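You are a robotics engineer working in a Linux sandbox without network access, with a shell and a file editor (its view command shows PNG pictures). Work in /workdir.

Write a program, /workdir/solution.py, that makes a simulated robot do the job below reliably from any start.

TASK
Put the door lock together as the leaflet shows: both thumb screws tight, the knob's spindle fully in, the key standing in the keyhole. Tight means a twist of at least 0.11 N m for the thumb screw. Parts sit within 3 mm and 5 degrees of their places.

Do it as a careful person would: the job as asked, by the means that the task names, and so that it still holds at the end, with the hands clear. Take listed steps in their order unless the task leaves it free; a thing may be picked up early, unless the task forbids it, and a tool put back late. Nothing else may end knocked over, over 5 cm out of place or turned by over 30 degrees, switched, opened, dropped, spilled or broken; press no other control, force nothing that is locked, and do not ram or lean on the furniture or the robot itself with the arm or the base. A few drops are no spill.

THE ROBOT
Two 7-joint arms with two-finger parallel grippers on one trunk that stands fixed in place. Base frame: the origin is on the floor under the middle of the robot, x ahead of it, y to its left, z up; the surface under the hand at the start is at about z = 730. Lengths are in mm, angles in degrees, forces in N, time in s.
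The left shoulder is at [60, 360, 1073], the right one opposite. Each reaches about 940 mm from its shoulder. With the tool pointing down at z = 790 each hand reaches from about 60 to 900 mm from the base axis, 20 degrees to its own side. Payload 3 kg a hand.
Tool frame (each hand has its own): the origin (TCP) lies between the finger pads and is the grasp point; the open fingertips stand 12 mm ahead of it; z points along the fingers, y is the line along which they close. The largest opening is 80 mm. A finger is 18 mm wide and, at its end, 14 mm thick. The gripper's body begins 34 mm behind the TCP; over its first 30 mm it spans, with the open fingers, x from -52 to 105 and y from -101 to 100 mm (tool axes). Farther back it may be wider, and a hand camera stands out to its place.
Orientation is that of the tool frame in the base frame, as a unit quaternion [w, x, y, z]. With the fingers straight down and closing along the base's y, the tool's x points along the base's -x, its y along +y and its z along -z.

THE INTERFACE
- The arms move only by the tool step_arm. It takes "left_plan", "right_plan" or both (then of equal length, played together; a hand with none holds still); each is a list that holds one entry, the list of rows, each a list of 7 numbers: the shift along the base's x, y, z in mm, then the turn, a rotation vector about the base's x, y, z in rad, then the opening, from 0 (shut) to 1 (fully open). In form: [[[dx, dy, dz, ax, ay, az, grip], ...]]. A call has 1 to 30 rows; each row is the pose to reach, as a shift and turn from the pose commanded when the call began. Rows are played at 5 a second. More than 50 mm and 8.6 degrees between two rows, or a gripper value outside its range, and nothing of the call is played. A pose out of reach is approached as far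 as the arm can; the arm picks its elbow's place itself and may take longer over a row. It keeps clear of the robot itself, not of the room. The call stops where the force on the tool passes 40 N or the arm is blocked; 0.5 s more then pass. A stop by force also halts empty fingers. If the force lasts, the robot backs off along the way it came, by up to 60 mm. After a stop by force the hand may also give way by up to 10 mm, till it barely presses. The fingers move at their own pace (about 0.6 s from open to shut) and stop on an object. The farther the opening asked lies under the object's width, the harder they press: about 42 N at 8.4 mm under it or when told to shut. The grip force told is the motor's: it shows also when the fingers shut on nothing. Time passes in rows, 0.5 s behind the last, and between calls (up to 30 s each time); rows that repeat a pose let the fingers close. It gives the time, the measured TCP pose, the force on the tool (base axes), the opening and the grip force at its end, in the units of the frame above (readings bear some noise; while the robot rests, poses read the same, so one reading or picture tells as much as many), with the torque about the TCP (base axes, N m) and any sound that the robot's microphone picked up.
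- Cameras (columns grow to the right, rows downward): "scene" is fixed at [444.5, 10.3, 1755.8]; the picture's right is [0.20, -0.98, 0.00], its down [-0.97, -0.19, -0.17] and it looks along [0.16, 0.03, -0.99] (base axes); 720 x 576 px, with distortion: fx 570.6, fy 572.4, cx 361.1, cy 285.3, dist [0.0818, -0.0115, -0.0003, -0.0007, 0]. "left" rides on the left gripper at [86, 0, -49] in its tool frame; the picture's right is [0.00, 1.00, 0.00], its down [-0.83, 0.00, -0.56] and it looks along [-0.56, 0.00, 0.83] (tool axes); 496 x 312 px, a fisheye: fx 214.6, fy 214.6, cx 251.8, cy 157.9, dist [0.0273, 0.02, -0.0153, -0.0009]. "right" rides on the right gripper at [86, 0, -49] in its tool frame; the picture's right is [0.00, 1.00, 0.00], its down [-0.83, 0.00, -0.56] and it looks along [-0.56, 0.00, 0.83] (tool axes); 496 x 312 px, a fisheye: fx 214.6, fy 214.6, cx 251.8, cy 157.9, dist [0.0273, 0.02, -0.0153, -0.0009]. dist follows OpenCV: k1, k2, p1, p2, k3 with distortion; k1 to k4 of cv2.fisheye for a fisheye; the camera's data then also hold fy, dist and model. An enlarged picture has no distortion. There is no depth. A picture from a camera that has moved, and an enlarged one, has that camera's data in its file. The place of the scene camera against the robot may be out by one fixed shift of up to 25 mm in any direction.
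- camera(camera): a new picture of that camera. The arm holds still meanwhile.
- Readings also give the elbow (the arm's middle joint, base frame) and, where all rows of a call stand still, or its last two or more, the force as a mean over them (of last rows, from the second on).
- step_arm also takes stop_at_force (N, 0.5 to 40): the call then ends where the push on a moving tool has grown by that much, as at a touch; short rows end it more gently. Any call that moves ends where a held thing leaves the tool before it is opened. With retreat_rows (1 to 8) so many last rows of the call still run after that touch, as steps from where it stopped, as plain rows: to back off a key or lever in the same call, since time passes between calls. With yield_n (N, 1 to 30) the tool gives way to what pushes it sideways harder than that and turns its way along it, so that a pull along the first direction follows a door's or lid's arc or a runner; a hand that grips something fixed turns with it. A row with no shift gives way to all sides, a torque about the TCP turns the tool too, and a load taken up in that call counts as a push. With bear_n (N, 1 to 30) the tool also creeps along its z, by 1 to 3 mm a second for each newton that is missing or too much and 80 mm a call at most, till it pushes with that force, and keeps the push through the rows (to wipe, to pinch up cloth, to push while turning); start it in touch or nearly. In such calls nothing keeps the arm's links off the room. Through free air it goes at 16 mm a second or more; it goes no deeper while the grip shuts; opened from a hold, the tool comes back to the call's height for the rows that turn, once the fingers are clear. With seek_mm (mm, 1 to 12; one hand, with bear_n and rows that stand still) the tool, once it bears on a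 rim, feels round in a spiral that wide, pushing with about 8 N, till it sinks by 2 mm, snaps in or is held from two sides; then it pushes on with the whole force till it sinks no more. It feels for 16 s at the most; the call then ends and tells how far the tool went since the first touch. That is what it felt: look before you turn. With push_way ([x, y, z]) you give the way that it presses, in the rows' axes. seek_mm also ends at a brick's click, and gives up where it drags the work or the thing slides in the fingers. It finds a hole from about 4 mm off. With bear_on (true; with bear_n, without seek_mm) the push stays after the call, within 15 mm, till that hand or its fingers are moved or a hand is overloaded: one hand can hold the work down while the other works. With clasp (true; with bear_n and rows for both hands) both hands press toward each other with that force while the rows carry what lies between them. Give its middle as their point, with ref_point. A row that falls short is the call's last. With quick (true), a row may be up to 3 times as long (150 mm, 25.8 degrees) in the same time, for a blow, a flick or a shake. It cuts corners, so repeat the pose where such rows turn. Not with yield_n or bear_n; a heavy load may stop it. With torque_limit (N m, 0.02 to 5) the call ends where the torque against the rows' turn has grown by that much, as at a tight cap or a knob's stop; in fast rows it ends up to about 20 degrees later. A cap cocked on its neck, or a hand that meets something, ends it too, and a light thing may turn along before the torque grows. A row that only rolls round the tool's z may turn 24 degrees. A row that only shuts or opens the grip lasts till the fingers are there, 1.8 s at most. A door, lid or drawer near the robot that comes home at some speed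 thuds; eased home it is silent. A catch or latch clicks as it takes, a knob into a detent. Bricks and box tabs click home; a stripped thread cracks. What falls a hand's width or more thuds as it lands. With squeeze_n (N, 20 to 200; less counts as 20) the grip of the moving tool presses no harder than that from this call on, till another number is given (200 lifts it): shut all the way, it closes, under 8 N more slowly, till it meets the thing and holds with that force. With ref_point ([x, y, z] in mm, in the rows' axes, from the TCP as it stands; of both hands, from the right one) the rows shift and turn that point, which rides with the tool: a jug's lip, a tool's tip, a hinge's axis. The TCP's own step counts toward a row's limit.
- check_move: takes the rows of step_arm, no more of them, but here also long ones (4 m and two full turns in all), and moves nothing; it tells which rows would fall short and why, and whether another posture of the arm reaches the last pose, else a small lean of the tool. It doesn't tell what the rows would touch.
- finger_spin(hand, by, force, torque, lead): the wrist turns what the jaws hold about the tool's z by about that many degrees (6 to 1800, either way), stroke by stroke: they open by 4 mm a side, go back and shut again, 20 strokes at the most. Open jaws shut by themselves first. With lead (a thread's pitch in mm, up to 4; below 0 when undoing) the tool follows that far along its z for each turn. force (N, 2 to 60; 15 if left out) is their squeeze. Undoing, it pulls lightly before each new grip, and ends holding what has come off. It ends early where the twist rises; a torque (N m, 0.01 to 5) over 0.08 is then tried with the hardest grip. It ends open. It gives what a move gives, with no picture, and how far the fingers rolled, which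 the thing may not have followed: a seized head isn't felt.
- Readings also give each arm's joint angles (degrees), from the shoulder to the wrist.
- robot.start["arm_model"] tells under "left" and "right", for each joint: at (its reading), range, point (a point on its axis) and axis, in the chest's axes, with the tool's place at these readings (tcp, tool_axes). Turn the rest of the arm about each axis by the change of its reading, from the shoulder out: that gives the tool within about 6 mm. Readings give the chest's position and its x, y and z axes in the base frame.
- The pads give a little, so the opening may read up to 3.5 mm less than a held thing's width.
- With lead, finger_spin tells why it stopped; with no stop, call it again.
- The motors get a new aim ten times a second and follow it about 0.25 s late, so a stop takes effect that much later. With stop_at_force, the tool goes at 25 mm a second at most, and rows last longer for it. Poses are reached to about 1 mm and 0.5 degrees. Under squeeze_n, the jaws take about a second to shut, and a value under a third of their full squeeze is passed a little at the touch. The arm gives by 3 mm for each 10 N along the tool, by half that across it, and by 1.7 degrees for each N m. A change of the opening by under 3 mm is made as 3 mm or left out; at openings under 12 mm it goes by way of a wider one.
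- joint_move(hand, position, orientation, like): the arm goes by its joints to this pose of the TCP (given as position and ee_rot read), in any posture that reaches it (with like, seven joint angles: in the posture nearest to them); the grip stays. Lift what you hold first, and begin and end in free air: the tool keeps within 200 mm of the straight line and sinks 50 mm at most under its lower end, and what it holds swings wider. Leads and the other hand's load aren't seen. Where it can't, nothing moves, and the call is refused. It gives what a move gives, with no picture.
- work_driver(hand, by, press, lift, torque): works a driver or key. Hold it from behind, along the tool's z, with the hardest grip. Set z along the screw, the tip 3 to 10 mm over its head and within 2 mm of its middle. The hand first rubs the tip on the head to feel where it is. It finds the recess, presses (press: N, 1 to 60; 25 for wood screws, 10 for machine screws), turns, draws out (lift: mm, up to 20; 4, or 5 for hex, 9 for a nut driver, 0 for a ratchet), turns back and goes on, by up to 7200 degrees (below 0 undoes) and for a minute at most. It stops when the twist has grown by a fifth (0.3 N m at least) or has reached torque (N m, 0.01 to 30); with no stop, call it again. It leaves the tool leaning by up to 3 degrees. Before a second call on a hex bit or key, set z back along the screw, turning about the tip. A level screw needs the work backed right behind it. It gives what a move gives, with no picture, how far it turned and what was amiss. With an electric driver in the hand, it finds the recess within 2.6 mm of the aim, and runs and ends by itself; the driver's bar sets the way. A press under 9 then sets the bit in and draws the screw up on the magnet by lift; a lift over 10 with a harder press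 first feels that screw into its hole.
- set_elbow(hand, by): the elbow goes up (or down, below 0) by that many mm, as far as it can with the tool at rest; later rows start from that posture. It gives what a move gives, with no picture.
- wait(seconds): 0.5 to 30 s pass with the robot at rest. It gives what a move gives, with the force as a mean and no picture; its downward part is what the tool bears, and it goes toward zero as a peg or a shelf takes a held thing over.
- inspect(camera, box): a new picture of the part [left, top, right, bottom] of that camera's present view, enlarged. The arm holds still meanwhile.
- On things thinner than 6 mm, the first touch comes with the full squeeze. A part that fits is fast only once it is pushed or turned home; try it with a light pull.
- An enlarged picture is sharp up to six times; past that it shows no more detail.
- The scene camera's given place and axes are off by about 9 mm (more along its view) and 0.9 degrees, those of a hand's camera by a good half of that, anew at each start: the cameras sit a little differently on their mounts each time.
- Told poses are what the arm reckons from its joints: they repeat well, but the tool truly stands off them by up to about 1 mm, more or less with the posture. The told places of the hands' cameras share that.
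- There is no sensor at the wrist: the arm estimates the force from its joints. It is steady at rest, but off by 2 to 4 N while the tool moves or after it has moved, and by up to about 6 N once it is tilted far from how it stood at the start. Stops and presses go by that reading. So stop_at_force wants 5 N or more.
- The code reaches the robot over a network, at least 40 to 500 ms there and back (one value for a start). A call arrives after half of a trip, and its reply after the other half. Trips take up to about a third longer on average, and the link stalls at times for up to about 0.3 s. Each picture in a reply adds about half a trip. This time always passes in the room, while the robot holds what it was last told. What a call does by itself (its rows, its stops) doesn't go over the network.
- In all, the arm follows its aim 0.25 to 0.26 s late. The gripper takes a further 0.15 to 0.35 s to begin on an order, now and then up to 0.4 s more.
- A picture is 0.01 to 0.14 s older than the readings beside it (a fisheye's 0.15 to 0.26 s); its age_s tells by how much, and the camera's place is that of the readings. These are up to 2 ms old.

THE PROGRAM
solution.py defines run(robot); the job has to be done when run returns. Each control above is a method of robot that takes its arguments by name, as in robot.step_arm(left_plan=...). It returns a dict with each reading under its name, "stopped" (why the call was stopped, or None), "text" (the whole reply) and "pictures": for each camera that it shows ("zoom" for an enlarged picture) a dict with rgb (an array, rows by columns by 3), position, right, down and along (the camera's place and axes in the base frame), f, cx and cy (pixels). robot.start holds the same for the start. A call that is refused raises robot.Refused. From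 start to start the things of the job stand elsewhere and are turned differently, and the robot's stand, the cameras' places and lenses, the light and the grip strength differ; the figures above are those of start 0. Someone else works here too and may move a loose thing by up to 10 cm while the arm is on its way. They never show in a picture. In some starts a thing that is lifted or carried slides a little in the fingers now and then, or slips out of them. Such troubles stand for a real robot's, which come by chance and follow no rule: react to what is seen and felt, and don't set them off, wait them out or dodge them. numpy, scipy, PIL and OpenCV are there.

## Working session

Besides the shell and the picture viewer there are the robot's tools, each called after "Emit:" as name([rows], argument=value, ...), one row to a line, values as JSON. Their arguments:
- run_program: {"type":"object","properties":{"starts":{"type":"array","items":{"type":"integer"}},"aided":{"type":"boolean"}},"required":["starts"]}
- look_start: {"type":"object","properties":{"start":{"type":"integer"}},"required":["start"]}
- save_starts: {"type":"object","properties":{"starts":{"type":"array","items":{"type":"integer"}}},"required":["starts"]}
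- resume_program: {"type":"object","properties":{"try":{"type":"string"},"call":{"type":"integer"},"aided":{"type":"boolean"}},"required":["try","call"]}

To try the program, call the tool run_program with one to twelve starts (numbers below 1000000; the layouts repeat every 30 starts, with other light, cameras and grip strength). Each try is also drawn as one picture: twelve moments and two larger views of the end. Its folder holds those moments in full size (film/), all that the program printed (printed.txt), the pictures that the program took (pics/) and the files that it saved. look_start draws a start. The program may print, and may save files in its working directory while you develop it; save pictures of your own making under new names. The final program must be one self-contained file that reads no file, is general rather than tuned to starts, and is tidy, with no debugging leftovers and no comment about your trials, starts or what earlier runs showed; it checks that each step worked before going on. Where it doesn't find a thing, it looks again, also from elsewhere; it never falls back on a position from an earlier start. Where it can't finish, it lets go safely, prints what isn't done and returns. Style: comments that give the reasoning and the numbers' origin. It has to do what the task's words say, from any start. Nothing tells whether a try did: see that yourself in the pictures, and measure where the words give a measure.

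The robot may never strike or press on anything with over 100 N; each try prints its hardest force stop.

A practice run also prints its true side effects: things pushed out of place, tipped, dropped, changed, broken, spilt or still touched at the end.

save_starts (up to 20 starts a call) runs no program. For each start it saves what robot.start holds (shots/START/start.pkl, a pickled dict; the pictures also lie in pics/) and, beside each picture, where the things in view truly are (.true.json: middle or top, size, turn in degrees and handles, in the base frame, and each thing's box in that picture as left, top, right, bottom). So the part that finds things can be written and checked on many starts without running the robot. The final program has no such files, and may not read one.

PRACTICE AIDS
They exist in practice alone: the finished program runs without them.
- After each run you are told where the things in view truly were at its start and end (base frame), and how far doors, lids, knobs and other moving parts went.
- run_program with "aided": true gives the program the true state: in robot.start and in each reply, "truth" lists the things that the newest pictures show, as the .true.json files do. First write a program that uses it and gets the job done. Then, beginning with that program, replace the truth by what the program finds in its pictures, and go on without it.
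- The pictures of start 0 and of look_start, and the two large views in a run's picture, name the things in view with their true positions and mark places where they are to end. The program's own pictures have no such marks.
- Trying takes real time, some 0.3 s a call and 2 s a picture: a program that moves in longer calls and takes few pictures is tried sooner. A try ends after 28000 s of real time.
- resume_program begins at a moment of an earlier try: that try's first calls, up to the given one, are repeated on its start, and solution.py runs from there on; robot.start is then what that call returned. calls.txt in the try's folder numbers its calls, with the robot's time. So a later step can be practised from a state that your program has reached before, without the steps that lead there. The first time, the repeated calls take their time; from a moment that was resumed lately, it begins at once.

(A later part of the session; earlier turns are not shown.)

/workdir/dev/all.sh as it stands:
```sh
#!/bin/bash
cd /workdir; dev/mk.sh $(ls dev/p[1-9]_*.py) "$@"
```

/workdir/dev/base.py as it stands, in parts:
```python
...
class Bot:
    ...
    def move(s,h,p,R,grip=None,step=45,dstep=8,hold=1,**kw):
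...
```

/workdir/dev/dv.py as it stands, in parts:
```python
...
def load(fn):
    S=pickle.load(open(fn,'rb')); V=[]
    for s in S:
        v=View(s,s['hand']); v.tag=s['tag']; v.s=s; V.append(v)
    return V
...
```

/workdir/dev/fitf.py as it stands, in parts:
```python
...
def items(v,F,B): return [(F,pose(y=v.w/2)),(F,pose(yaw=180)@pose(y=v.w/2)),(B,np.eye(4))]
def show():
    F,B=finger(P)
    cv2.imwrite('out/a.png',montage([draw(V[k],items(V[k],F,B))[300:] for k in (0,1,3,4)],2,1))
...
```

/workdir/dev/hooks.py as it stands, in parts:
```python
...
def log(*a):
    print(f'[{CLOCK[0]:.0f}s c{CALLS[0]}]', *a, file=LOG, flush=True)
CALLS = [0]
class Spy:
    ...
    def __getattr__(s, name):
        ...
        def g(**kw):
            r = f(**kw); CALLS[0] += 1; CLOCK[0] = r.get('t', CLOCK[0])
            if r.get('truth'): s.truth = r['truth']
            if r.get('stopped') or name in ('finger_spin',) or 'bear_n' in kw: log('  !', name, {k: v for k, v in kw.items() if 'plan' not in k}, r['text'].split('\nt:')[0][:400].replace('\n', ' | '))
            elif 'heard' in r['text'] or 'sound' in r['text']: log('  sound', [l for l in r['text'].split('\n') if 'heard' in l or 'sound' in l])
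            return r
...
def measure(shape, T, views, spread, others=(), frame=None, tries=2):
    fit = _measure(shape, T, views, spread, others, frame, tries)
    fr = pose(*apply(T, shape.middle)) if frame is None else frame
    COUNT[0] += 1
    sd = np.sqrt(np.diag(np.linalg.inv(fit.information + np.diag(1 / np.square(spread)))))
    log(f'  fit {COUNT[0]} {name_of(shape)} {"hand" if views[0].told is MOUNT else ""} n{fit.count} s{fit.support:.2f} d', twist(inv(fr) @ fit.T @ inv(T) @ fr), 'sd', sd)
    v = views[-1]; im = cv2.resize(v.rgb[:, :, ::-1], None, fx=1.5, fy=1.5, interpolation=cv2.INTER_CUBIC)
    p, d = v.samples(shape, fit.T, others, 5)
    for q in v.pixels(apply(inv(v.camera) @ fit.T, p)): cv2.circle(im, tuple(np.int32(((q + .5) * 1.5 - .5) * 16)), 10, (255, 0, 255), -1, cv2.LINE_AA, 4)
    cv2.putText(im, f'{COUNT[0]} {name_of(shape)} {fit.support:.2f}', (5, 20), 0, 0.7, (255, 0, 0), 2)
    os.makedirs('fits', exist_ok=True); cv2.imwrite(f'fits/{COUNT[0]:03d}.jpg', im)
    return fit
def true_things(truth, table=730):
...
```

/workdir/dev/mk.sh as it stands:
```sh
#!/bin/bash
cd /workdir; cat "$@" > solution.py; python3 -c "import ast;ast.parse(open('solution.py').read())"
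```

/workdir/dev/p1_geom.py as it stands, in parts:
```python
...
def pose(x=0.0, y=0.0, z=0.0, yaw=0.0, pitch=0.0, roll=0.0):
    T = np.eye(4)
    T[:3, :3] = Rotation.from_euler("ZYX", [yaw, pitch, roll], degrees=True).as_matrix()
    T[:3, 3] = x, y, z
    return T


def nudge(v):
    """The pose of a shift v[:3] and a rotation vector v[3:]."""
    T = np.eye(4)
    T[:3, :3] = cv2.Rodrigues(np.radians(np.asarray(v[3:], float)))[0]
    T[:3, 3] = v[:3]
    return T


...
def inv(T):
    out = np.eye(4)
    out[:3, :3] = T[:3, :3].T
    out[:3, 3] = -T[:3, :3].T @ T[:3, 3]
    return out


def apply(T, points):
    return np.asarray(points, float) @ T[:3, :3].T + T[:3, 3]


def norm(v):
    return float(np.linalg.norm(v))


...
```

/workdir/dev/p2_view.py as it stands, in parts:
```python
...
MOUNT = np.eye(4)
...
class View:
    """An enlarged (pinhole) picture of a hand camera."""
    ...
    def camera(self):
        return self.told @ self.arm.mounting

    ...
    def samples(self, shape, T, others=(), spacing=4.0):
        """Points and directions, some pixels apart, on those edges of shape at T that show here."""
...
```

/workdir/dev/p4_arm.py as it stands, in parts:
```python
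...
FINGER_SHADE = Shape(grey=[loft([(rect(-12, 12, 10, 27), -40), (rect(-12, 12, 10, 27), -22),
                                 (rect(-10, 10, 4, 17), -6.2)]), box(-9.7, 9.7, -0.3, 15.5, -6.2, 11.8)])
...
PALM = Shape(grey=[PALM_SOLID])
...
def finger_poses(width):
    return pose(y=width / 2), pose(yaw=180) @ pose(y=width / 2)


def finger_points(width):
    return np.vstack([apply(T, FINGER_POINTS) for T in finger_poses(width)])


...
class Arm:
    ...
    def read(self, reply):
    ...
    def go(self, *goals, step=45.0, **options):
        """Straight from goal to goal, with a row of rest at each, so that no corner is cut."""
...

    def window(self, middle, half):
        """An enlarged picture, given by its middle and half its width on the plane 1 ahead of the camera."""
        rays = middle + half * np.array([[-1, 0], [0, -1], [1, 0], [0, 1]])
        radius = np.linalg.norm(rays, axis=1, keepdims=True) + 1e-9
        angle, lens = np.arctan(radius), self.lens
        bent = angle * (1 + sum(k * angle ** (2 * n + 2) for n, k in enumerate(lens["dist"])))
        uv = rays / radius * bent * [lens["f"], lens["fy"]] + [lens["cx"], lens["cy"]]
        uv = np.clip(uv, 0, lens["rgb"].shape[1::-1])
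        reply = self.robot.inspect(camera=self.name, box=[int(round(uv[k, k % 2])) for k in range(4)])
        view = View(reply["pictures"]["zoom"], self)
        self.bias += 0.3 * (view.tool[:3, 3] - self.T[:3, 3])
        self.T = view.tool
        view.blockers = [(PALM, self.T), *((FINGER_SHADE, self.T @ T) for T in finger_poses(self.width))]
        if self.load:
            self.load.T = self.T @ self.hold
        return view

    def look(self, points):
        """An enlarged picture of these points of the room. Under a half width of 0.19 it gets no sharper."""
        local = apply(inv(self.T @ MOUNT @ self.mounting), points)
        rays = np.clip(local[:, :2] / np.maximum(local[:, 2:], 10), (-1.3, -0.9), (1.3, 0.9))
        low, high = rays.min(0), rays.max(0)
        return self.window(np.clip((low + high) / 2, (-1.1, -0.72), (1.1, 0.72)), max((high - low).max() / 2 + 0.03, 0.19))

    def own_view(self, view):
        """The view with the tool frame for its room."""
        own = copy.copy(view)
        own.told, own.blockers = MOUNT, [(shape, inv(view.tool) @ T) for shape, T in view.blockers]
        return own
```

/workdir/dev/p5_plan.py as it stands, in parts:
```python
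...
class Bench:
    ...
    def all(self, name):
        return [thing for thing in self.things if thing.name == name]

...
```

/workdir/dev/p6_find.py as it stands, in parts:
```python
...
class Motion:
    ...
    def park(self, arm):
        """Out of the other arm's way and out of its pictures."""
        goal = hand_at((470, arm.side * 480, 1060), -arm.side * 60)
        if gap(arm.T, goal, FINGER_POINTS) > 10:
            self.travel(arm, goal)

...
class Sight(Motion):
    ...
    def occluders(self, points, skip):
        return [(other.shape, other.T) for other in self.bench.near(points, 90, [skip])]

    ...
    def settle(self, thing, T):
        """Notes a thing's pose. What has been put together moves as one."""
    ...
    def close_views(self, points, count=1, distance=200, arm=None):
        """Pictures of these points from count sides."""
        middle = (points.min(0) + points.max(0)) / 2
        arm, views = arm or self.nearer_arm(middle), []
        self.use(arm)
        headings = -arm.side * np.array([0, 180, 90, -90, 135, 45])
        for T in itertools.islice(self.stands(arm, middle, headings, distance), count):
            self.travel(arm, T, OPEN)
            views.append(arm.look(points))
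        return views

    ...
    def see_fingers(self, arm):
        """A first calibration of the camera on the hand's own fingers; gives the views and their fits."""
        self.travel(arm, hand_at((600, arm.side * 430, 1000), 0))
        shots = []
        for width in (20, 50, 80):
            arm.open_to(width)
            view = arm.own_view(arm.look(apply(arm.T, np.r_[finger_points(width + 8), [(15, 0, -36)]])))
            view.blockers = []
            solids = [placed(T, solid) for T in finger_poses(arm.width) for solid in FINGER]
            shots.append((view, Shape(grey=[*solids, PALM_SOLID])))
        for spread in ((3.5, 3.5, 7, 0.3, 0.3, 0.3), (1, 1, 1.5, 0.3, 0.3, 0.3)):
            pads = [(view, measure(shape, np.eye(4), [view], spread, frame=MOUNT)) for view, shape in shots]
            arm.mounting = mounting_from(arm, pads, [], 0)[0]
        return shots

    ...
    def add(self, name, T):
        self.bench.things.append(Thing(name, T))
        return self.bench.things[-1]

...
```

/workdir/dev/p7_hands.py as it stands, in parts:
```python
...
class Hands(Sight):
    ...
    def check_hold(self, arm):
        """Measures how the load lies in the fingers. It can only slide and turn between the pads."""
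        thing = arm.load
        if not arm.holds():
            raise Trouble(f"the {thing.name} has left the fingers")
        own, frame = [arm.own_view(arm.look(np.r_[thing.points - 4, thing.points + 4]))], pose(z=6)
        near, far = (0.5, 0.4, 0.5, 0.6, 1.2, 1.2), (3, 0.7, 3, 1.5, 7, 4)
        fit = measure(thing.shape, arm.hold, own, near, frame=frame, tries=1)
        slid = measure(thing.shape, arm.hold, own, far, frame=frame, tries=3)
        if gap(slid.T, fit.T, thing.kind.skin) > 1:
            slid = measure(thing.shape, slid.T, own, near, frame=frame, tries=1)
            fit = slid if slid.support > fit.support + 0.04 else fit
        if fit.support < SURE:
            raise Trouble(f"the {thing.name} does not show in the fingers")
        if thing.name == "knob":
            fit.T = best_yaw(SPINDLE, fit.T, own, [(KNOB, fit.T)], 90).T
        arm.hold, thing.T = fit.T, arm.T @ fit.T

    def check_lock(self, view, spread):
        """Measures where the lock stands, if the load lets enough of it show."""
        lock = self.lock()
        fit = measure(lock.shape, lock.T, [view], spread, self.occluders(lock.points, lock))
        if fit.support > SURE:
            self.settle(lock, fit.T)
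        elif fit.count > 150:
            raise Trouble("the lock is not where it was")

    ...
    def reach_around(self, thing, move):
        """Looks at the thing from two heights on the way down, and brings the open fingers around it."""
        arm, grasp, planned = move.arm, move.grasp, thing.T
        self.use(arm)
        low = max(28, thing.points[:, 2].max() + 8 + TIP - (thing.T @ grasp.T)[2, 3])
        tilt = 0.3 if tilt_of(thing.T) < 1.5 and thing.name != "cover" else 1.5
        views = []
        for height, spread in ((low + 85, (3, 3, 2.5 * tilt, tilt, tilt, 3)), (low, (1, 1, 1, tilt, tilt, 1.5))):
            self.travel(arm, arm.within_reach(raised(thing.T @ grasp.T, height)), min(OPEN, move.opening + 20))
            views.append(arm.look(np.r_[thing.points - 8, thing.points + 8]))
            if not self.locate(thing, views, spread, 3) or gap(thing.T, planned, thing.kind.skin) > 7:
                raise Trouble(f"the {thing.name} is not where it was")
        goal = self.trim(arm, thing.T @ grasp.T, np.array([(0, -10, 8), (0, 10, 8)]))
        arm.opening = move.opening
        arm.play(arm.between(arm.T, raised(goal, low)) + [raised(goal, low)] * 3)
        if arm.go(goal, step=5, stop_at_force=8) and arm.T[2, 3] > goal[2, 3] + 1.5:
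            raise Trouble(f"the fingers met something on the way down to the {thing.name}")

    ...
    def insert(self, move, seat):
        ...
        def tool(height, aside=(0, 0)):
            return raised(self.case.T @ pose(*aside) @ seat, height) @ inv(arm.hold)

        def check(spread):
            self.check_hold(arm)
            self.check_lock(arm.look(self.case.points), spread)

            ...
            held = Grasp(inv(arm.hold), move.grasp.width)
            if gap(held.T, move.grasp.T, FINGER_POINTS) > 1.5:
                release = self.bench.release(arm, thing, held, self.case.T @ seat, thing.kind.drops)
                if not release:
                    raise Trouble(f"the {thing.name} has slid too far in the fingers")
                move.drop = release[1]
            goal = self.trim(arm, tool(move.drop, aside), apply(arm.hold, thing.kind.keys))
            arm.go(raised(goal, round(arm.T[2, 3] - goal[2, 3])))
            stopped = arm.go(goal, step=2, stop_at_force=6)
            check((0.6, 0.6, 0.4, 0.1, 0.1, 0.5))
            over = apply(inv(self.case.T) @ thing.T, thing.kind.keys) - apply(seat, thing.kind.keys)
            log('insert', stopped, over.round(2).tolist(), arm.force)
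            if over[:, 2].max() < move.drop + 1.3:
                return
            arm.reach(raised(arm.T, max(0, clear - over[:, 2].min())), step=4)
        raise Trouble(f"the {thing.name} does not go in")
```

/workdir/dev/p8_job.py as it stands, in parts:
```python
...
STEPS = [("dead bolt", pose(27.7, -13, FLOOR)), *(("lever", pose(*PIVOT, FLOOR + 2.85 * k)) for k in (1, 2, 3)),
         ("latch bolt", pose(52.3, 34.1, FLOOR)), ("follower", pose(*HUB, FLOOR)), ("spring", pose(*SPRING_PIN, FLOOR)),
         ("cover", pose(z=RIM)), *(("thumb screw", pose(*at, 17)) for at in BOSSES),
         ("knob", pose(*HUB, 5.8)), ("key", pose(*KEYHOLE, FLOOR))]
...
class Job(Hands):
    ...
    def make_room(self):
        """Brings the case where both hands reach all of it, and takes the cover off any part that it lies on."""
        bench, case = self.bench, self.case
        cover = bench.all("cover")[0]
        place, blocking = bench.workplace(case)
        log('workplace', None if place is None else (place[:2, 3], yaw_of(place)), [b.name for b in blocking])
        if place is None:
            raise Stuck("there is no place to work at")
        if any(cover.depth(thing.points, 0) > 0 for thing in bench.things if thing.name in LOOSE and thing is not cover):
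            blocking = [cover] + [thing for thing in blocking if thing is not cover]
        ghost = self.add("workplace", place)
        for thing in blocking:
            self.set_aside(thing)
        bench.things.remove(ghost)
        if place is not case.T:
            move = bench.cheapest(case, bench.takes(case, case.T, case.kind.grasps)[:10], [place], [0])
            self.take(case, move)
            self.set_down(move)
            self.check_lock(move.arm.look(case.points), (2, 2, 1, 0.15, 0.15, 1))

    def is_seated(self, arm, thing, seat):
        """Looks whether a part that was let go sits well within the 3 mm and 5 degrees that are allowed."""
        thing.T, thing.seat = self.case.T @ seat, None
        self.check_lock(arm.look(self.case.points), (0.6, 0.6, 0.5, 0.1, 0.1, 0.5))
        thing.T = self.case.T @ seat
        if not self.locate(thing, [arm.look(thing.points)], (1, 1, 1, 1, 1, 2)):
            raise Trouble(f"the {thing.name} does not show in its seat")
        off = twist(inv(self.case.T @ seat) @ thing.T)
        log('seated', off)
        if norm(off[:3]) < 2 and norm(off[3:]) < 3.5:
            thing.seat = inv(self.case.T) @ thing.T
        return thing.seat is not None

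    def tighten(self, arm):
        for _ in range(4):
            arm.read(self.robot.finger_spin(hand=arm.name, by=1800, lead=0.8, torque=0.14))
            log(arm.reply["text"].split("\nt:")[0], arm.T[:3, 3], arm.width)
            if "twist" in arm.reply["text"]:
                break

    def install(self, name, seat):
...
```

View /workdir/out/a.png

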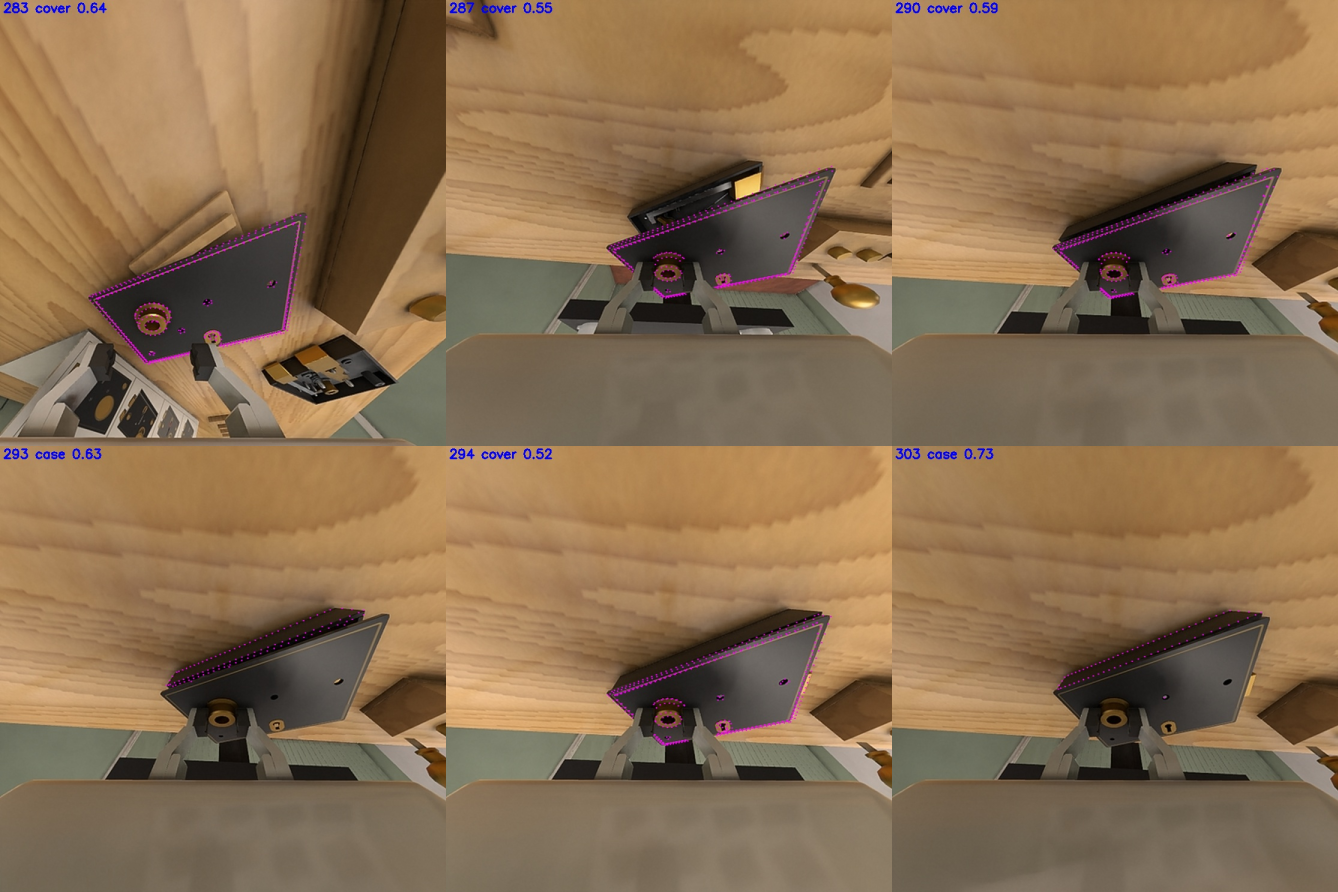

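```bash
cd /workdir && python3 - <<'E'
p='/workdir/dev/p4_arm.py'; s=open(p).read()
a=s.index('    def window(self'); b=s.index('    def own_view')
s=s[:a]+'''    def window(self, middle, half):
        """An enlarged picture, given by its middle and half its width on the plane 1 ahead of the camera."""
        along = np.linspace(-0.8, 0.8, 5)
        sides = np.array([np.c_[np.full(5, end), along][:, ::order] for end in (-1, 1) for order in (1, -1)])
        rays = middle + half * sides
        radius = np.linalg.norm(rays, axis=2, keepdims=True) + 1e-9
        angle, lens = np.arctan(radius), self.lens
        bent = angle * (1 + sum(k * angle ** (2 * n + 2) for n, k in enumerate(lens["dist"])))
        uv = np.clip(rays / radius * bent * [lens["f"], lens["fy"]] + [lens["cx"], lens["cy"]], 0, lens["rgb"].shape[1::-1])
        # The fisheye bends the square's sides; the box to ask for is the one that lies inside them.
        box = [uv[0, :, 0].max(), uv[1, :, 1].max(), uv[2, :, 0].min(), uv[3, :, 1].min()]
        view = View(self.robot.inspect(camera=self.name, box=[int(round(v)) for v in box])["pictures"]["zoom"], self)
        self.bias += 0.3 * (view.tool[:3, 3] - self.T[:3, 3])
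        self.T = view.tool
        view.blockers = [(PALM, self.T), *((FINGER_SHADE, self.T @ T) for T in finger_poses(self.width))]
        if self.load:
            self.load.T = self.T @ self.hold
        return view

    def look(self, points, widest=0.46):
        """Enlarged pictures of these points of the room: as many as it takes to keep them fine.
        Under a half width of 0.19 a picture gets no sharper."""
        local = apply(inv(self.T @ MOUNT @ self.mounting), points)
        rays = np.clip(local[:, :2] / np.maximum(local[:, 2:], 10), (-1.5, -0.85), (1.5, 0.85))
        low, size = rays.min(0) - 0.03, np.ptp(rays, axis=0) + 0.06
        counts = np.ceil(size / (2 * widest))
        tiles, shares = np.unique((rays - low) // (size / counts), axis=0, return_counts=True)
        return [self.window(np.clip(low + (tile + 0.5) * size / counts, (-1.2, -0.7), (1.2, 0.7)), max(*size / counts / 2, 0.19))
                for tile in tiles[shares > 0.04 * len(rays)]]

'''+s[b:]
open(p,'w').write(s)
p='/workdir/dev/p6_find.py'; s=open(p).read()
s=s.replace("views.append(arm.look(points))","views += arm.look(points, 0.7)")
s=s.replace("arm.look(apply(arm.T, np.r_[finger_points(width + 8), [(15, 0, -36)]])))","arm.look(apply(arm.T, np.r_[finger_points(width + 8), [(15, 0, -36)]]), 2)[0])")
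open(p,'w').write(s)
p='/workdir/dev/p7_hands.py'; s=open(p).read()
s=s.replace("own, frame = [arm.own_view(arm.look(np.r_[thing.points - 4, thing.points + 4]))], pose(z=6)","own, frame = [arm.own_view(view) for view in arm.look(np.r_[thing.points - 3, thing.points + 3])], pose(z=6)")
s=s.replace('''    def check_lock(self, view, spread):
        """Measures where the lock stands, if the load lets enough of it show."""
        lock = self.lock()
        fit = measure(lock.shape, lock.T, [view], spread, self.occluders(lock.points, lock))''','''    def check_lock(self, arm, spread):
        """Measures where the lock stands, if the load lets enough of it show."""
        lock = self.lock()
        fit = measure(lock.shape, lock.T, arm.look(lock.points, 0.55), spread, self.occluders(lock.points, lock))''')
s=s.replace("views.append(arm.look(np.r_[thing.points - 8, thing.points + 8]))","views += arm.look(np.r_[thing.points - 8, thing.points + 8])")
s=s.replace("self.check_lock(arm.look(self.case.points), spread)","self.check_lock(arm, spread)")
s=s.replace("stopped = arm.go(goal, step=2, stop_at_force=6)","stopped = arm.go(goal, step=2, stop_at_force=7)")
s=s.replace("log('insert', stopped, over.round(2).tolist(), arm.force)","log('insert', bool(stopped), over.round(1).tolist(), arm.force)")
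open(p,'w').write(s)
p='/workdir/dev/p8_job.py'; s=open(p).read()
s=s.replace("self.check_lock(move.arm.look(case.points), ","self.check_lock(move.arm, ").replace("self.check_lock(arm.look(self.case.points), ","self.check_lock(arm, ").replace("[arm.look(thing.points)]","arm.look(thing.points)")
s=s.replace('''            log(arm.reply["text"].split("\\nt:")[0], arm.T[:3, 3], arm.width)''','''            log('spin', arm.T[:3, 3], arm.width)''')
open(p,'w').write(s)
p='/workdir/dev/hooks.py'; s=open(p).read()
a=s.index("            if r.get('stopped')"); b=s.index("            return r")
s=s[:a]+'''            extra = [l for l in r['text'].split('\\n') if not l.startswith(('t:', 'left_', 'right_', 'chest')) and l.strip()]
            if extra and name != 'inspect': log('  !', name, {k: v for k, v in kw.items() if 'plan' not in k}, ' | '.join(extra).replace('; the commanded pose now lies on the row\\'s line, as far along as the tool got', '')[:400])
'''+s[b:]
s=s.replace('''    v = views[-1]; im''','''    v = max(views[-4:], key=lambda v: len(v.samples(shape, fit.T, (), 12)[0]) * v.f); im''')
s=s.replace('''n{fit.count} s''','''v{len(views)} n{fit.count} s''')
open(p,'w').write(s)
E
cat > dev/ckpt.py <<'E'
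# dev checkpoints: state saved before each step, for resume_program
def save_state(job, tag):
    st=dict(table=job.bench.table, outline=job.bench.outline, things=[(t.name,t.T,t.seat) for t in job.bench.things],
            arms=[(a.mounting,a.wood,a.bias,a.opening) for a in job.arms], calls=CALLS[0], t=CLOCK[0])
    pickle.dump(st,open(f'state_{tag}.pkl','wb')); log('## checkpoint',tag,'call',CALLS[0])
def load_state(job, st):
    job.bench.table, job.bench.outline = st['table'], st['outline']
    for n,T,seat in st['things']: job.add(n,T).seat=seat
    job.case=job.bench.all('case')[0]
    for a,(m,w,b,o) in zip(job.arms,st['arms']): a.mounting,a.wood,a.bias,a.opening=m,w,b,o; a.read(job.robot.start)
    CALLS[0]=st['calls']
E
sed -n 1,12p runs/017_start0/calls.txt | cut -c1-150; tail -2 runs/017_start0/calls.txt | cut -c1-150; ls -la --time-style=full-iso runs/017_start0/fits/001.jpg runs/017_start0/log.txt
```

```text
1 2.6 s step_arm
2 5.4 s step_arm
3 8.0 s step_arm
4 10.1 s step_arm
5 10.2 s inspect
6 11.9 s step_arm
7 12.0 s inspect
8 13.5 s step_arm
9 13.7 s inspect
10 19.9 s step_arm
11 21.3 s step_arm
12 21.4 s inspect
316 442.6 s inspect
317 444.2 s step_arm
-rw-r--r-- 1 agent agent 141651 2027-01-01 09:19:47.224056171 +0000 runs/017_start0/fits/001.jpg
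-rw-r--r-- 1 agent agent  45900 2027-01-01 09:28:34.393889239 +0000 runs/017_start0/log.txt
```

```bash
cd /workdir && cat > dev/e9.py <<'E'
def run(robot):
    job=Job(Spy(robot)); B=job.bench; B.table=729.85
    B.things=true_things(pickle.load(open('/workdir/dev/truth0.pkl','rb'))); job.case=B.all('case')[0]
    B.outline=cv2.convexHull(np.float32([[520,-600],[520,600],[1100,600],[1100,-600]]))
    job.arms[0].mounting=nudge([4.07,-4.55,-2.77,-0.18,0.02,-0.16]); job.arms[1].mounting=nudge([1.61,-2.69,1.81,0.19,-0.24,0.05])
    for n,s in STEPS[:7]: [t for t in B.all(n) if t.seat is None][0].seat=s
    job.settle(job.case,pose(646,89,729.8,-60)); job.arms[1].opening=14.3
    job.check_lock(job.arms[1],(1,1,.5,.1,.1,1))
    try:
        for name,seat in STEPS[7:]:
            save_state(job,name); job.install(name,seat)
        for arm in job.arms: job.park(arm)
    except (Trouble, Stuck) as trouble:
        log('TROUBLE', trouble); print(trouble)
E
python3 - <<'E'
import pickle
print([t['name'] for t in pickle.load(open('/workdir/dev/truth0.pkl','rb'))])
E
dev/all.sh dev/hooks.py dev/ckpt.py dev/e9.py
```

```text
['lock case', 'dead bolt', 'latch bolt', 'square-holed follower', 'latch spring', 'lock lever', 'lock lever', 'lock lever', 'lock cover', 'door knob', 'iron key', 'thumb screw', 'thumb screw', 'screw holder', 'cover holder', 'lever holder']
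```

Emit:
resume_program(try="017_start0", call=258)

```text
start 0: the program crashed; ended at 383 s after 0 calls; force stops 0; side effects: none; picture: runs/018_start0/film.png
truly, at the start (base frame, mm): lock case middle [726.0, 135.0, 742.0], turned -68.0 degrees; dead bolt middle [623.0, 333.0, 737.0], turned -72.0 degrees; latch bolt middle [714.0, 416.0, 737.0], turned 72.0 degrees; square-holed follower middle [616.0, 204.0, 739.0], turned 152.0 degrees; latch spring middle [756.0, -12.0, 737.0], turned 150.0 degrees; lock lever middle [829.0, 402.0, 751.0], turned -4.0 degrees; lock lever middle [825.0, 347.0, 751.0], turned -4.0 degrees; lock lever middle [822.0, 293.0, 751.0], turned -4.0 degrees; lock cover middle [792.0, -136.0, 755.0], turned 177.0 degrees; door knob middle [570.0, -193.0, 767.0], turned -126.0 degrees; iron key middle [649.0, -187.0, 774.0], turned -90.0 degrees; thumb screw middle [648.0, -97.0, 767.0], turned -90.0 degrees; thumb screw middle [648.0, -142.0, 767.0], turned -90.0 degrees; screw holder middle [649.0, -172.0, 748.0], turned -90.0 degrees; cover holder middle [775.0, -149.0, 739.0], turned -78.0 degrees; lever holder middle [829.0, 347.0, 740.0], turned -94.0 degrees
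truly, at the end (base frame, mm): lock case middle [647.0, 90.0, 742.0], turned -60.0 degrees; dead bolt middle [648.0, 58.0, 740.0], turned -59.0 degrees; latch bolt middle [683.0, 92.0, 740.0], turned -60.0 degrees; square-holed follower middle [646.0, 131.0, 742.0], turned -60.0 degrees; latch spring middle [672.0, 82.0, 740.0], turned -59.0 degrees; lock lever middle [640.0, 76.0, 743.0], turned -60.0 degrees; lock lever middle [640.0, 76.0, 740.0], turned -60.0 degrees; lock lever middle [640.0, 76.0, 737.0], turned -60.0 degrees; lock cover middle [792.0, -136.0, 755.0], turned 177.0 degrees; door knob middle [570.0, -193.0, 767.0], turned -126.0 degrees; iron key middle [649.0, -187.0, 774.0], turned -90.0 degrees; thumb screw middle [648.0, -97.0, 767.0], turned -90.0 degrees; thumb screw middle [648.0, -142.0, 767.0], turned -90.0 degrees; screw holder middle [649.0, -172.0, 748.0], turned -90.0 degrees; cover holder middle [775.0, -149.0, 739.0], turned -78.0 degrees; lever holder middle [829.0, 347.0, 740.0], turned -94.0 degrees
Traceback (most recent call last):
  File "solution.py", line 1719, in run
    job=Job(Spy(robot)); B=job.bench; B.table=729.85
  File "solution.py", line 1208, in __init__
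    super().__init__(robot)
    ~~~~~~~~~~~~~~~~^^^^^^^
  File "solution.py", line 1180, in __init__
    self.arms = [Arm(robot, "left"), Arm(robot, "right")]
                 ~~~^^^^^^^^^^^^^^^
  File "solution.py", line 681, in __init__
    self.lens = robot.start["pictures"][name]
                ~~~~~~~~~~~~~~~~~~~~~~~^^^^^^
KeyError: 'left'
```

```bash
cd /workdir && cat >> dev/ckpt.py <<'E'
def resumed(robot, start):
    spy=Spy(robot); old=pickle.load(open(start,'rb'))
    spy.start={**old, **robot.start, 'pictures': old['pictures']}
    return spy
E
sed -i "s#job=Job(Spy(robot)); B#job=Job(resumed(robot,'/workdir/shots/0/start.pkl')); B#; s/pose(646,89,729.8,-60)/pose(647,90,729.8,-60)/" dev/e9.py; dev/all.sh dev/hooks.py dev/ckpt.py dev/e9.py
```

```text
(no output)
```

Emit:
resume_program(try="017_start0", call=258)

```text
start 0: the program ran to its end; ended at 929 s after 217 calls; force stops 0; side effects: none; picture: runs/019_start0/film.png
truly, at the start (base frame, mm): lock case middle [726.0, 135.0, 742.0], turned -68.0 degrees; dead bolt middle [623.0, 333.0, 737.0], turned -72.0 degrees; latch bolt middle [714.0, 416.0, 737.0], turned 72.0 degrees; square-holed follower middle [616.0, 204.0, 739.0], turned 152.0 degrees; latch spring middle [756.0, -12.0, 737.0], turned 150.0 degrees; lock lever middle [829.0, 402.0, 751.0], turned -4.0 degrees; lock lever middle [825.0, 347.0, 751.0], turned -4.0 degrees; lock lever middle [822.0, 293.0, 751.0], turned -4.0 degrees; lock cover middle [792.0, -136.0, 755.0], turned 177.0 degrees; door knob middle [570.0, -193.0, 767.0], turned -126.0 degrees; iron key middle [649.0, -187.0, 774.0], turned -90.0 degrees; thumb screw middle [648.0, -97.0, 767.0], turned -90.0 degrees; thumb screw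 middle [648.0, -142.0, 767.0], turned -90.0 degrees; screw holder middle [649.0, -172.0, 748.0], turned -90.0 degrees; cover holder middle [775.0, -149.0, 739.0], turned -78.0 degrees; lever holder middle [829.0, 347.0, 740.0], turned -94.0 degrees
truly, at the end (base frame, mm): lock case middle [643.0, 93.0, 742.0], turned -60.0 degrees; dead bolt middle [644.0, 60.0, 740.0], turned -60.0 degrees; latch bolt middle [679.0, 95.0, 740.0], turned -60.0 degrees; square-holed follower middle [642.0, 134.0, 742.0], turned -60.0 degrees; lock lever middle [636.0, 78.0, 743.0], turned -61.0 degrees; lock cover middle [643.0, 93.0, 758.0], turned -60.0 degrees; door knob middle [639.0, 131.0, 773.0], turned -60.0 degrees; iron key middle [621.0, 70.0, 771.0], turned -60.0 degrees; thumb screw middle [682.0, 46.0, 754.0], turned -63.0 degrees; thumb screw middle [581.0, 126.0, 754.0], turned -71.0 degrees
```

```bash
cd /workdir && cut -c1-330 runs/019_start0/log.txt | grep -v '  fit'; grep '  fit' runs/019_start0/log.txt | cut -c1-100 | sed 's/sd.*//' | head -24
```

```text
[0s c4] ## checkpoint cover call 4
[0s c4] == cover right True cost 4.8 grasp [-36.05  15.05  18.3 ] (array([-0.,  0.,  0.]), -113.0) 34.2 0
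[389s c5]   ! step_arm {} right joints allow a turn about the tool's z of: [170.0, -170.0]
[391s c10]   ! step_arm {} right joints allow a turn about the tool's z of: [170.0, -170.0]
[394s c15]   ! step_arm {} right joints allow a turn about the tool's z of: [170.0, -170.0]
[396s c16]   ! step_arm {'stop_at_force': 8} right joints allow a turn about the tool's z of: [170.0, -170.0]
[397s c17]   ! step_arm {} right joints allow a turn about the tool's z of: [170.0, -170.0]
[399s c18]   ! step_arm {} right joints allow a turn about the tool's z of: [170.0, -170.0]
[399s c23] width 24.5
[407s c24]   ! step_arm {} right joints allow a turn about the tool's z of: [270.0, -80.0]
[411s c32]   ! step_arm {} right joints allow a turn about the tool's z of: [270.0, -80.0]
[415s c42]   ! step_arm {} right joints allow a turn about the tool's z of: [270.0, -80.0]
[417s c43]   ! step_arm {'stop_at_force': 7} right joints allow a turn about the tool's z of: [270.0, -80.0]
[417s c52] insert False [[0.1, 0.4, 0.4], [-0.0, 0.8, 0.3], [0.1, 0.6, 0.3], [0.1, 0.5, 0.3]] [ 0.5 -0.6 -1.7]
[421s c53]   ! step_arm {} right joints allow a turn about the tool's z of: [270.0, -80.0]
[423s c54]   ! step_arm {} right joints allow a turn about the tool's z of: [270.0, -80.0]
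[423s c62] seated [-0.01  0.48  0.02 -0.11 -0.01 -0.28]
[423s c62] ## checkpoint thumb screw call 62
[423s c62] == thumb screw left True cost 0.0 grasp [-0.   0.  23.5] (array([ 0., -0.,  0.]), 0.0) 24.8 0
[431s c63]   ! step_arm {} right joints allow a turn about the tool's z of: [240.0, -130.0]
[435s c64]   ! step_arm {} left joints allow a turn about the tool's z of: [170.0, -180.0]
[436s c66]   ! step_arm {} left joints allow a turn about the tool's z of: [180.0, -190.0]
[438s c68]   ! step_arm {} left joints allow a turn about the tool's z of: [180.0, -190.0]
[440s c69]   ! step_arm {'stop_at_force': 8} left joints allow a turn about the tool's z of: [180.0, -190.0]
[442s c70]   ! step_arm {} left joints allow a turn about the tool's z of: [180.0, -190.0]
[444s c71]   ! step_arm {} left joints allow a turn about the tool's z of: [180.0, -190.0]
[445s c72]   ! step_arm {} left joints allow a turn about the tool's z of: [180.0, -190.0]
[445s c73] width 14.8
[448s c74]   ! step_arm {} left joints allow a turn about the tool's z of: [200.0, -170.0]
[450s c78]   ! step_arm {} left joints allow a turn about the tool's z of: [200.0, -170.0]
[454s c86]   ! step_arm {'stop_at_force': 7} left joints allow a turn about the tool's z of: [200.0, -170.0] | stopped in row 6 (left hand): the force on the tool changed by as much as was asked
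[454s c93] insert True [[2.7, -0.0, 1.0]] [-0.3 -0.1  1.9]
[521s c94]   ! finger_spin {'hand': 'left', 'by': 1800, 'lead': 0.8, 'torque': 0.14} fingers rolled: 1080.0 | strokes: 7
[521s c94] spin [686.42  43.08 769.8 ] 25.0
[584s c95]   ! finger_spin {'hand': 'left', 'by': 1800, 'lead': 0.8, 'torque': 0.14} fingers rolled: 900.0 | strokes: 6
[584s c95] spin [686.32  43.38 768.3 ] 25.0
[617s c96]   ! finger_spin {'hand': 'left', 'by': 1800, 'lead': 0.8, 'torque': 0.14} fingers rolled: 184.0 | strokes: 4 | stopped: the twist at the wrist rose to the torque asked for
[617s c96] spin [686.12  43.28 768.6 ] 25.0
[619s c97]   ! step_arm {} left joints allow a turn about the tool's z of: [180.0, -190.0]
[620s c98]   ! step_arm {} left joints allow a turn about the tool's z of: [180.0, -190.0]
[620s c103] seated [ 0.29 -0.29  0.5  -0.02 -0.03 -0.  ]
[620s c103] ## checkpoint thumb screw call 103
[620s c103] == thumb screw left True cost 0.0 grasp [-0.   0.  23.5] (array([ 0., -0.,  0.]), 0.0) 24.8 0
[625s c104]   ! step_arm {} left joints allow a turn about the tool's z of: [170.0, -180.0]
[627s c106]   ! step_arm {} left joints allow a turn about the tool's z of: [170.0, -180.0]
[628s c108]   ! step_arm {} left joints allow a turn about the tool's z of: [170.0, -180.0]
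[631s c109]   ! step_arm {'stop_at_force': 8} left joints allow a turn about the tool's z of: [170.0, -180.0]
[632s c110]   ! step_arm {} left joints allow a turn about the tool's z of: [170.0, -180.0]
[634s c111]   ! step_arm {} left joints allow a turn about the tool's z of: [170.0, -180.0]
[635s c112]   ! step_arm {} left joints allow a turn about the tool's z of: [170.0, -180.0]
[635s c113] width 14.8
[639s c114]   ! step_arm {} left joints allow a turn about the tool's z of: [210.0, -190.0]
[641s c117]   ! step_arm {} left joints allow a turn about the tool's z of: [210.0, -190.0]
[643s c120]   ! step_arm {} left joints allow a turn about the tool's z of: [210.0, -190.0]
[645s c121]   ! step_arm {'stop_at_force': 7} left joints allow a turn about the tool's z of: [210.0, -190.0] | stopped in row 7 (left hand): the force on the tool changed by as much as was asked
[645s c124] insert True [[0.4, 0.2, 1.8]] [-0.5 -0.3  2.1]
[648s c125]   ! step_arm {} left joints allow a turn about the tool's z of: [210.0, -190.0]
[649s c126]   ! step_arm {} left joints allow a turn about the tool's z of: [210.0, -190.0]
[651s c129]   ! step_arm {} left joints allow a turn about the tool's z of: [210.0, -190.0]
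[653s c130]   ! step_arm {'stop_at_force': 7} left joints allow a turn about the tool's z of: [210.0, -190.0] | stopped in row 7 (left hand): the force on the tool changed by as much as was asked
[653s c133] insert True [[0.2, 0.3, 1.9]] [-0.1  0.3  0.7]
[655s c134]   ! step_arm {} left joints allow a turn about the tool's z of: [210.0, -190.0]
[656s c135]   ! step_arm {} left joints allow a turn about the tool's z of: [210.0, -190.0]
[659s c138]   ! step_arm {'stop_at_force': 7} left joints allow a turn about the tool's z of: [210.0, -190.0] | stopped in row 7 (left hand): the force on the tool changed by as much as was asked
[659s c141] insert True [[0.5, 0.2, 1.8]] [-0.9  0.1  2. ]
[662s c142]   ! step_arm {} left joints allow a turn about the tool's z of: [210.0, -190.0]
[663s c143]   ! step_arm {} left joints allow a turn about the tool's z of: [210.0, -190.0]
[665s c146]   ! step_arm {} left joints allow a turn about the tool's z of: [210.0, -190.0]
[667s c147]   ! step_arm {'stop_at_force': 7} left joints allow a turn about the tool's z of: [210.0, -190.0] | stopped in row 6 (left hand): the force on the tool changed by as much as was asked
[667s c150] insert True [[-0.3, -0.5, 6.0]] [-0.5  0.7  2.3]
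[669s c151]   ! step_arm {} left joints allow a turn about the tool's z of: [210.0, -190.0]
[670s c152]   ! step_arm {} left joints allow a turn about the tool's z of: [210.0, -190.0]
[672s c155]   ! step_arm {} left joints allow a turn about the tool's z of: [210.0, -190.0]
[674s c156]   ! step_arm {'stop_at_force': 7} left joints allow a turn about the tool's z of: [210.0, -190.0] | stopped in row 7 (left hand): the force on the tool changed by as much as was asked
[674s c159] insert True [[3.3, 0.2, 0.5]] [0.  0.1 0.8]
[738s c160]   ! finger_spin {'hand': 'left', 'by': 1800, 'lead': 0.8, 'torque': 0.14} fingers rolled: 1090.0 | strokes: 7
[738s c160] spin [583.27 125.83 771.53] 25.0
[800s c161]   ! finger_spin {'hand': 'left', 'by': 1800, 'lead': 0.8, 'torque': 0.14} fingers rolled: 900.0 | strokes: 6
[800s c161] spin [582.17 125.73 770.63] 24.8
[855s c162]   ! finger_spin {'hand': 'left', 'by': 1800, 'lead': 0.8, 'torque': 0.14} fingers rolled: 365.0 | strokes: 6 | stopped: the twist at the wrist rose to the torque asked for
[855s c162] spin [581.67 125.23 772.13] 24.5
[857s c163]   ! step_arm {} left joints allow a turn about the tool's z of: [190.0, -220.0]
[859s c164]   ! step_arm {} left joints allow a turn about the tool's z of: [190.0, -220.0]
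[859s c166] seated [-0.05 -1.45  0.58  0.1  -0.06 -0.04]
[859s c166] ## checkpoint knob call 166
[859s c166] == knob left True cost 0.0 grasp [-0.   0.  60.3] (array([ 0., -0.,  0.]), 0.0) 55.2 0
[863s c167]   ! step_arm {} left joints allow a turn about the tool's z of: [150.0, -200.0]
[865s c169]   ! step_arm {} left joints allow a turn about the tool's z of: [150.0, -210.0]
[867s c171]   ! step_arm {} left joints allow a turn about the tool's z of: [150.0, -210.0]
[870s c172]   ! step_arm {'stop_at_force': 8} left joints allow a turn about the tool's z of: [150.0, -210.0]
[872s c173]   ! step_arm {} left joints allow a turn about the tool's z of: [150.0, -210.0]
[873s c174]   ! step_arm {} left joints allow a turn about the tool's z of: [150.0, -210.0]
[873s c175] width 44.6
[878s c176]   ! step_arm {} left joints allow a turn about the tool's z of: [200.0, -190.0]
[880s c179]   ! step_arm {} left joints allow a turn about the tool's z of: [200.0, -190.0]
[886s c182]   ! step_arm {'stop_at_force': 7} left joints allow a turn about the tool's z of: [210.0, -190.0]
[886s c185] insert False [[0.4, -0.6, 1.1], [-0.1, 1.4, 1.1]] [-1.8  1.4  3.5]
[888s c186]   ! step_arm {} left joints allow a turn about the tool's z of: [210.0, -190.0]
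[890s c187]   ! step_arm {} left joints allow a turn about the tool's z of: [200.0, -190.0]
[890s c189] seated [-0.1   0.4   1.11 -0.16  0.06 -0.04]
[890s c189] ## checkpoint key call 189
[890s c189] == key right True cost 0.0 grasp [-0. -0. 65.] (array([ 0., -0.,  0.]), 89.99999999999999) 12.6 0
[894s c190]   ! step_arm {} left joints allow a turn about the tool's z of: [140.0, -240.0]
[897s c191]   ! step_arm {} right joints allow a turn about the tool's z of: [90.0, -260.0]
[900s c193]   ! step_arm {} right joints allow a turn about the tool's z of: [140.0, -260.0]
[901s c195]   ! step_arm {} right joints allow a turn about the tool's z of: [140.0, -260.0]
[904s c196]   ! step_arm {'stop_at_force': 8} right joints allow a turn about the tool's z of: [140.0, -260.0]
[905s c197]   ! step_arm {} right joints allow a turn about the tool's z of: [140.0, -260.0]
[907s c198]   ! step_arm {} right joints allow a turn about the tool's z of: [140.0, -260.0]
[909s c199]   ! step_arm {} right joints allow a turn about the tool's z of: [140.0, -260.0]
[909s c200] width 4.0
[912s c201]   ! step_arm {} right joints allow a turn about the tool's z of: [130.0, -240.0]
[915s c204]   ! step_arm {} right joints allow a turn about the tool's z of: [130.0, -240.0]
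[919s c208]   ! step_arm {'stop_at_force': 7} right joints allow a turn about the tool's z of: [130.0, -240.0]
[919s c211] insert False [[-0.2, 5.6, 0.1], [-0.4, 5.2, -0.5]] [ 0.7 -0.6  1.7]
[922s c212]   ! step_arm {} right joints allow a turn about the tool's z of: [130.0, -240.0]
[924s c213]   ! step_arm {} right joints allow a turn about the tool's z of: [130.0, -240.0]
[924s c216] seated [-0.02  0.75  0.6  -0.13  0.42  0.15]
[929s c217]   ! step_arm {} right joints allow a turn about the tool's z of: [180.0, -180.0]
[0s c4]   fit 1 case  v4 n1525 s0.85 d [-0.08 -0.35 -0.12  0.03 -0.02  0.26] 
[389s c9]   fit 2 cover  v4 n3272 s0.89 d [ 0.5   0.36 -1.06  0.15  0.06  0.46] 
[391s c14]   fit 3 cover  v8 n6175 s0.83 d [ 0.03 -0.04  0.04 -0.03  0.07  0.  ] 
[399s c23]   fit 4 cover hand v5 n3292 s0.85 d [ 0.09  0.12 -0.31  0.06  0.    0.7 ] 
[399s c23]   fit 5 cover hand v5 n3278 s0.84 d [ 0.07  0.09 -0.29  0.05  0.03  0.69] 
[407s c29]   fit 6 cover hand v5 n3279 s0.85 d [ 0.04  0.01 -0.03  0.04 -0.02  0.03] 
[407s c29]   fit 7 cover hand v5 n3279 s0.83 d [ 0.08  0.02 -0.04  0.1   0.08  0.04] 
[407s c31]   fit 8 case  v2 n664 s0.72 d [-0.12 -0.23 -0.2   0.02 -0.04 -0.04] 
[411s c37]   fit 9 cover hand v5 n3279 s0.84 d [ 0.01  0.   -0.    0.01 -0.01  0.01] 
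[411s c37]   fit 10 cover hand v5 n3276 s0.85 d [ 0.01  0.   -0.    0.01 -0.01  0.01] 
[411s c41]   fit 11 case  v4 n777 s0.83 d [0.11 0.2  0.03 0.01 0.   0.11] 
[417s c48]   fit 12 cover hand v5 n3271 s0.84 d [-0.   -0.02 -0.    0.11 -0.23  0.08] 
[417s c48]   fit 13 cover hand v5 n3243 s0.67 d [-0.44 -0.2   0.53 -0.16  0.2  -0.25] 
[417s c48]   fit 14 cover hand v5 n3264 s0.83 d [ 0.33  0.09 -0.44  0.19 -0.38  0.26] 
[417s c52]   fit 15 case  v4 n302 s0.96 d [-0.02 -0.09 -0.17  0.    0.01 -0.01] 
[423s c58]   fit 16 case  v4 n420 s0.81 d [ 0.07 -0.15  0.12  0.02 -0.01  0.08] 
[423s c62]   fit 17 cover  v4 n3277 s0.86 d [ 0.42  0.26  0.02 -0.07  0.08 -0.28] 
[435s c65]   fit 18 thumb screw  v1 n198 s0.76 d [ 1.75  0.73 -0.09 -0.01  0.   -0.08] 
[436s c67]   fit 19 thumb screw  v2 n458 s0.69 d [-0.17 -0.06  0.06 -0.   -0.01 -0.01] 
[445s c73]   fit 20 thumb screw hand v1 n260 s0.65 d [-0.49  0.11 -0.66  0.13  0.22  0.  ] 
[445s c73]   fit 21 thumb screw hand v1 n256 s0.71 d [-1.59  0.08 -0.11  0.38  0.56  0.04] 
[445s c73]   fit 22 thumb screw hand v1 n257 s0.71 d [-0.    0.    0.02  0.06 -0.02 -0.  ] 
[448s c75]   fit 23 thumb screw hand v1 n257 s0.77 d [-0.01  0.01  0.01 -0.   -0.    0.01] 
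[448s c75]   fit 24 thumb screw hand v1 n255 s0.78 d [-0.39  0.    0.21 -0.08 -0.05  0.12] 
```

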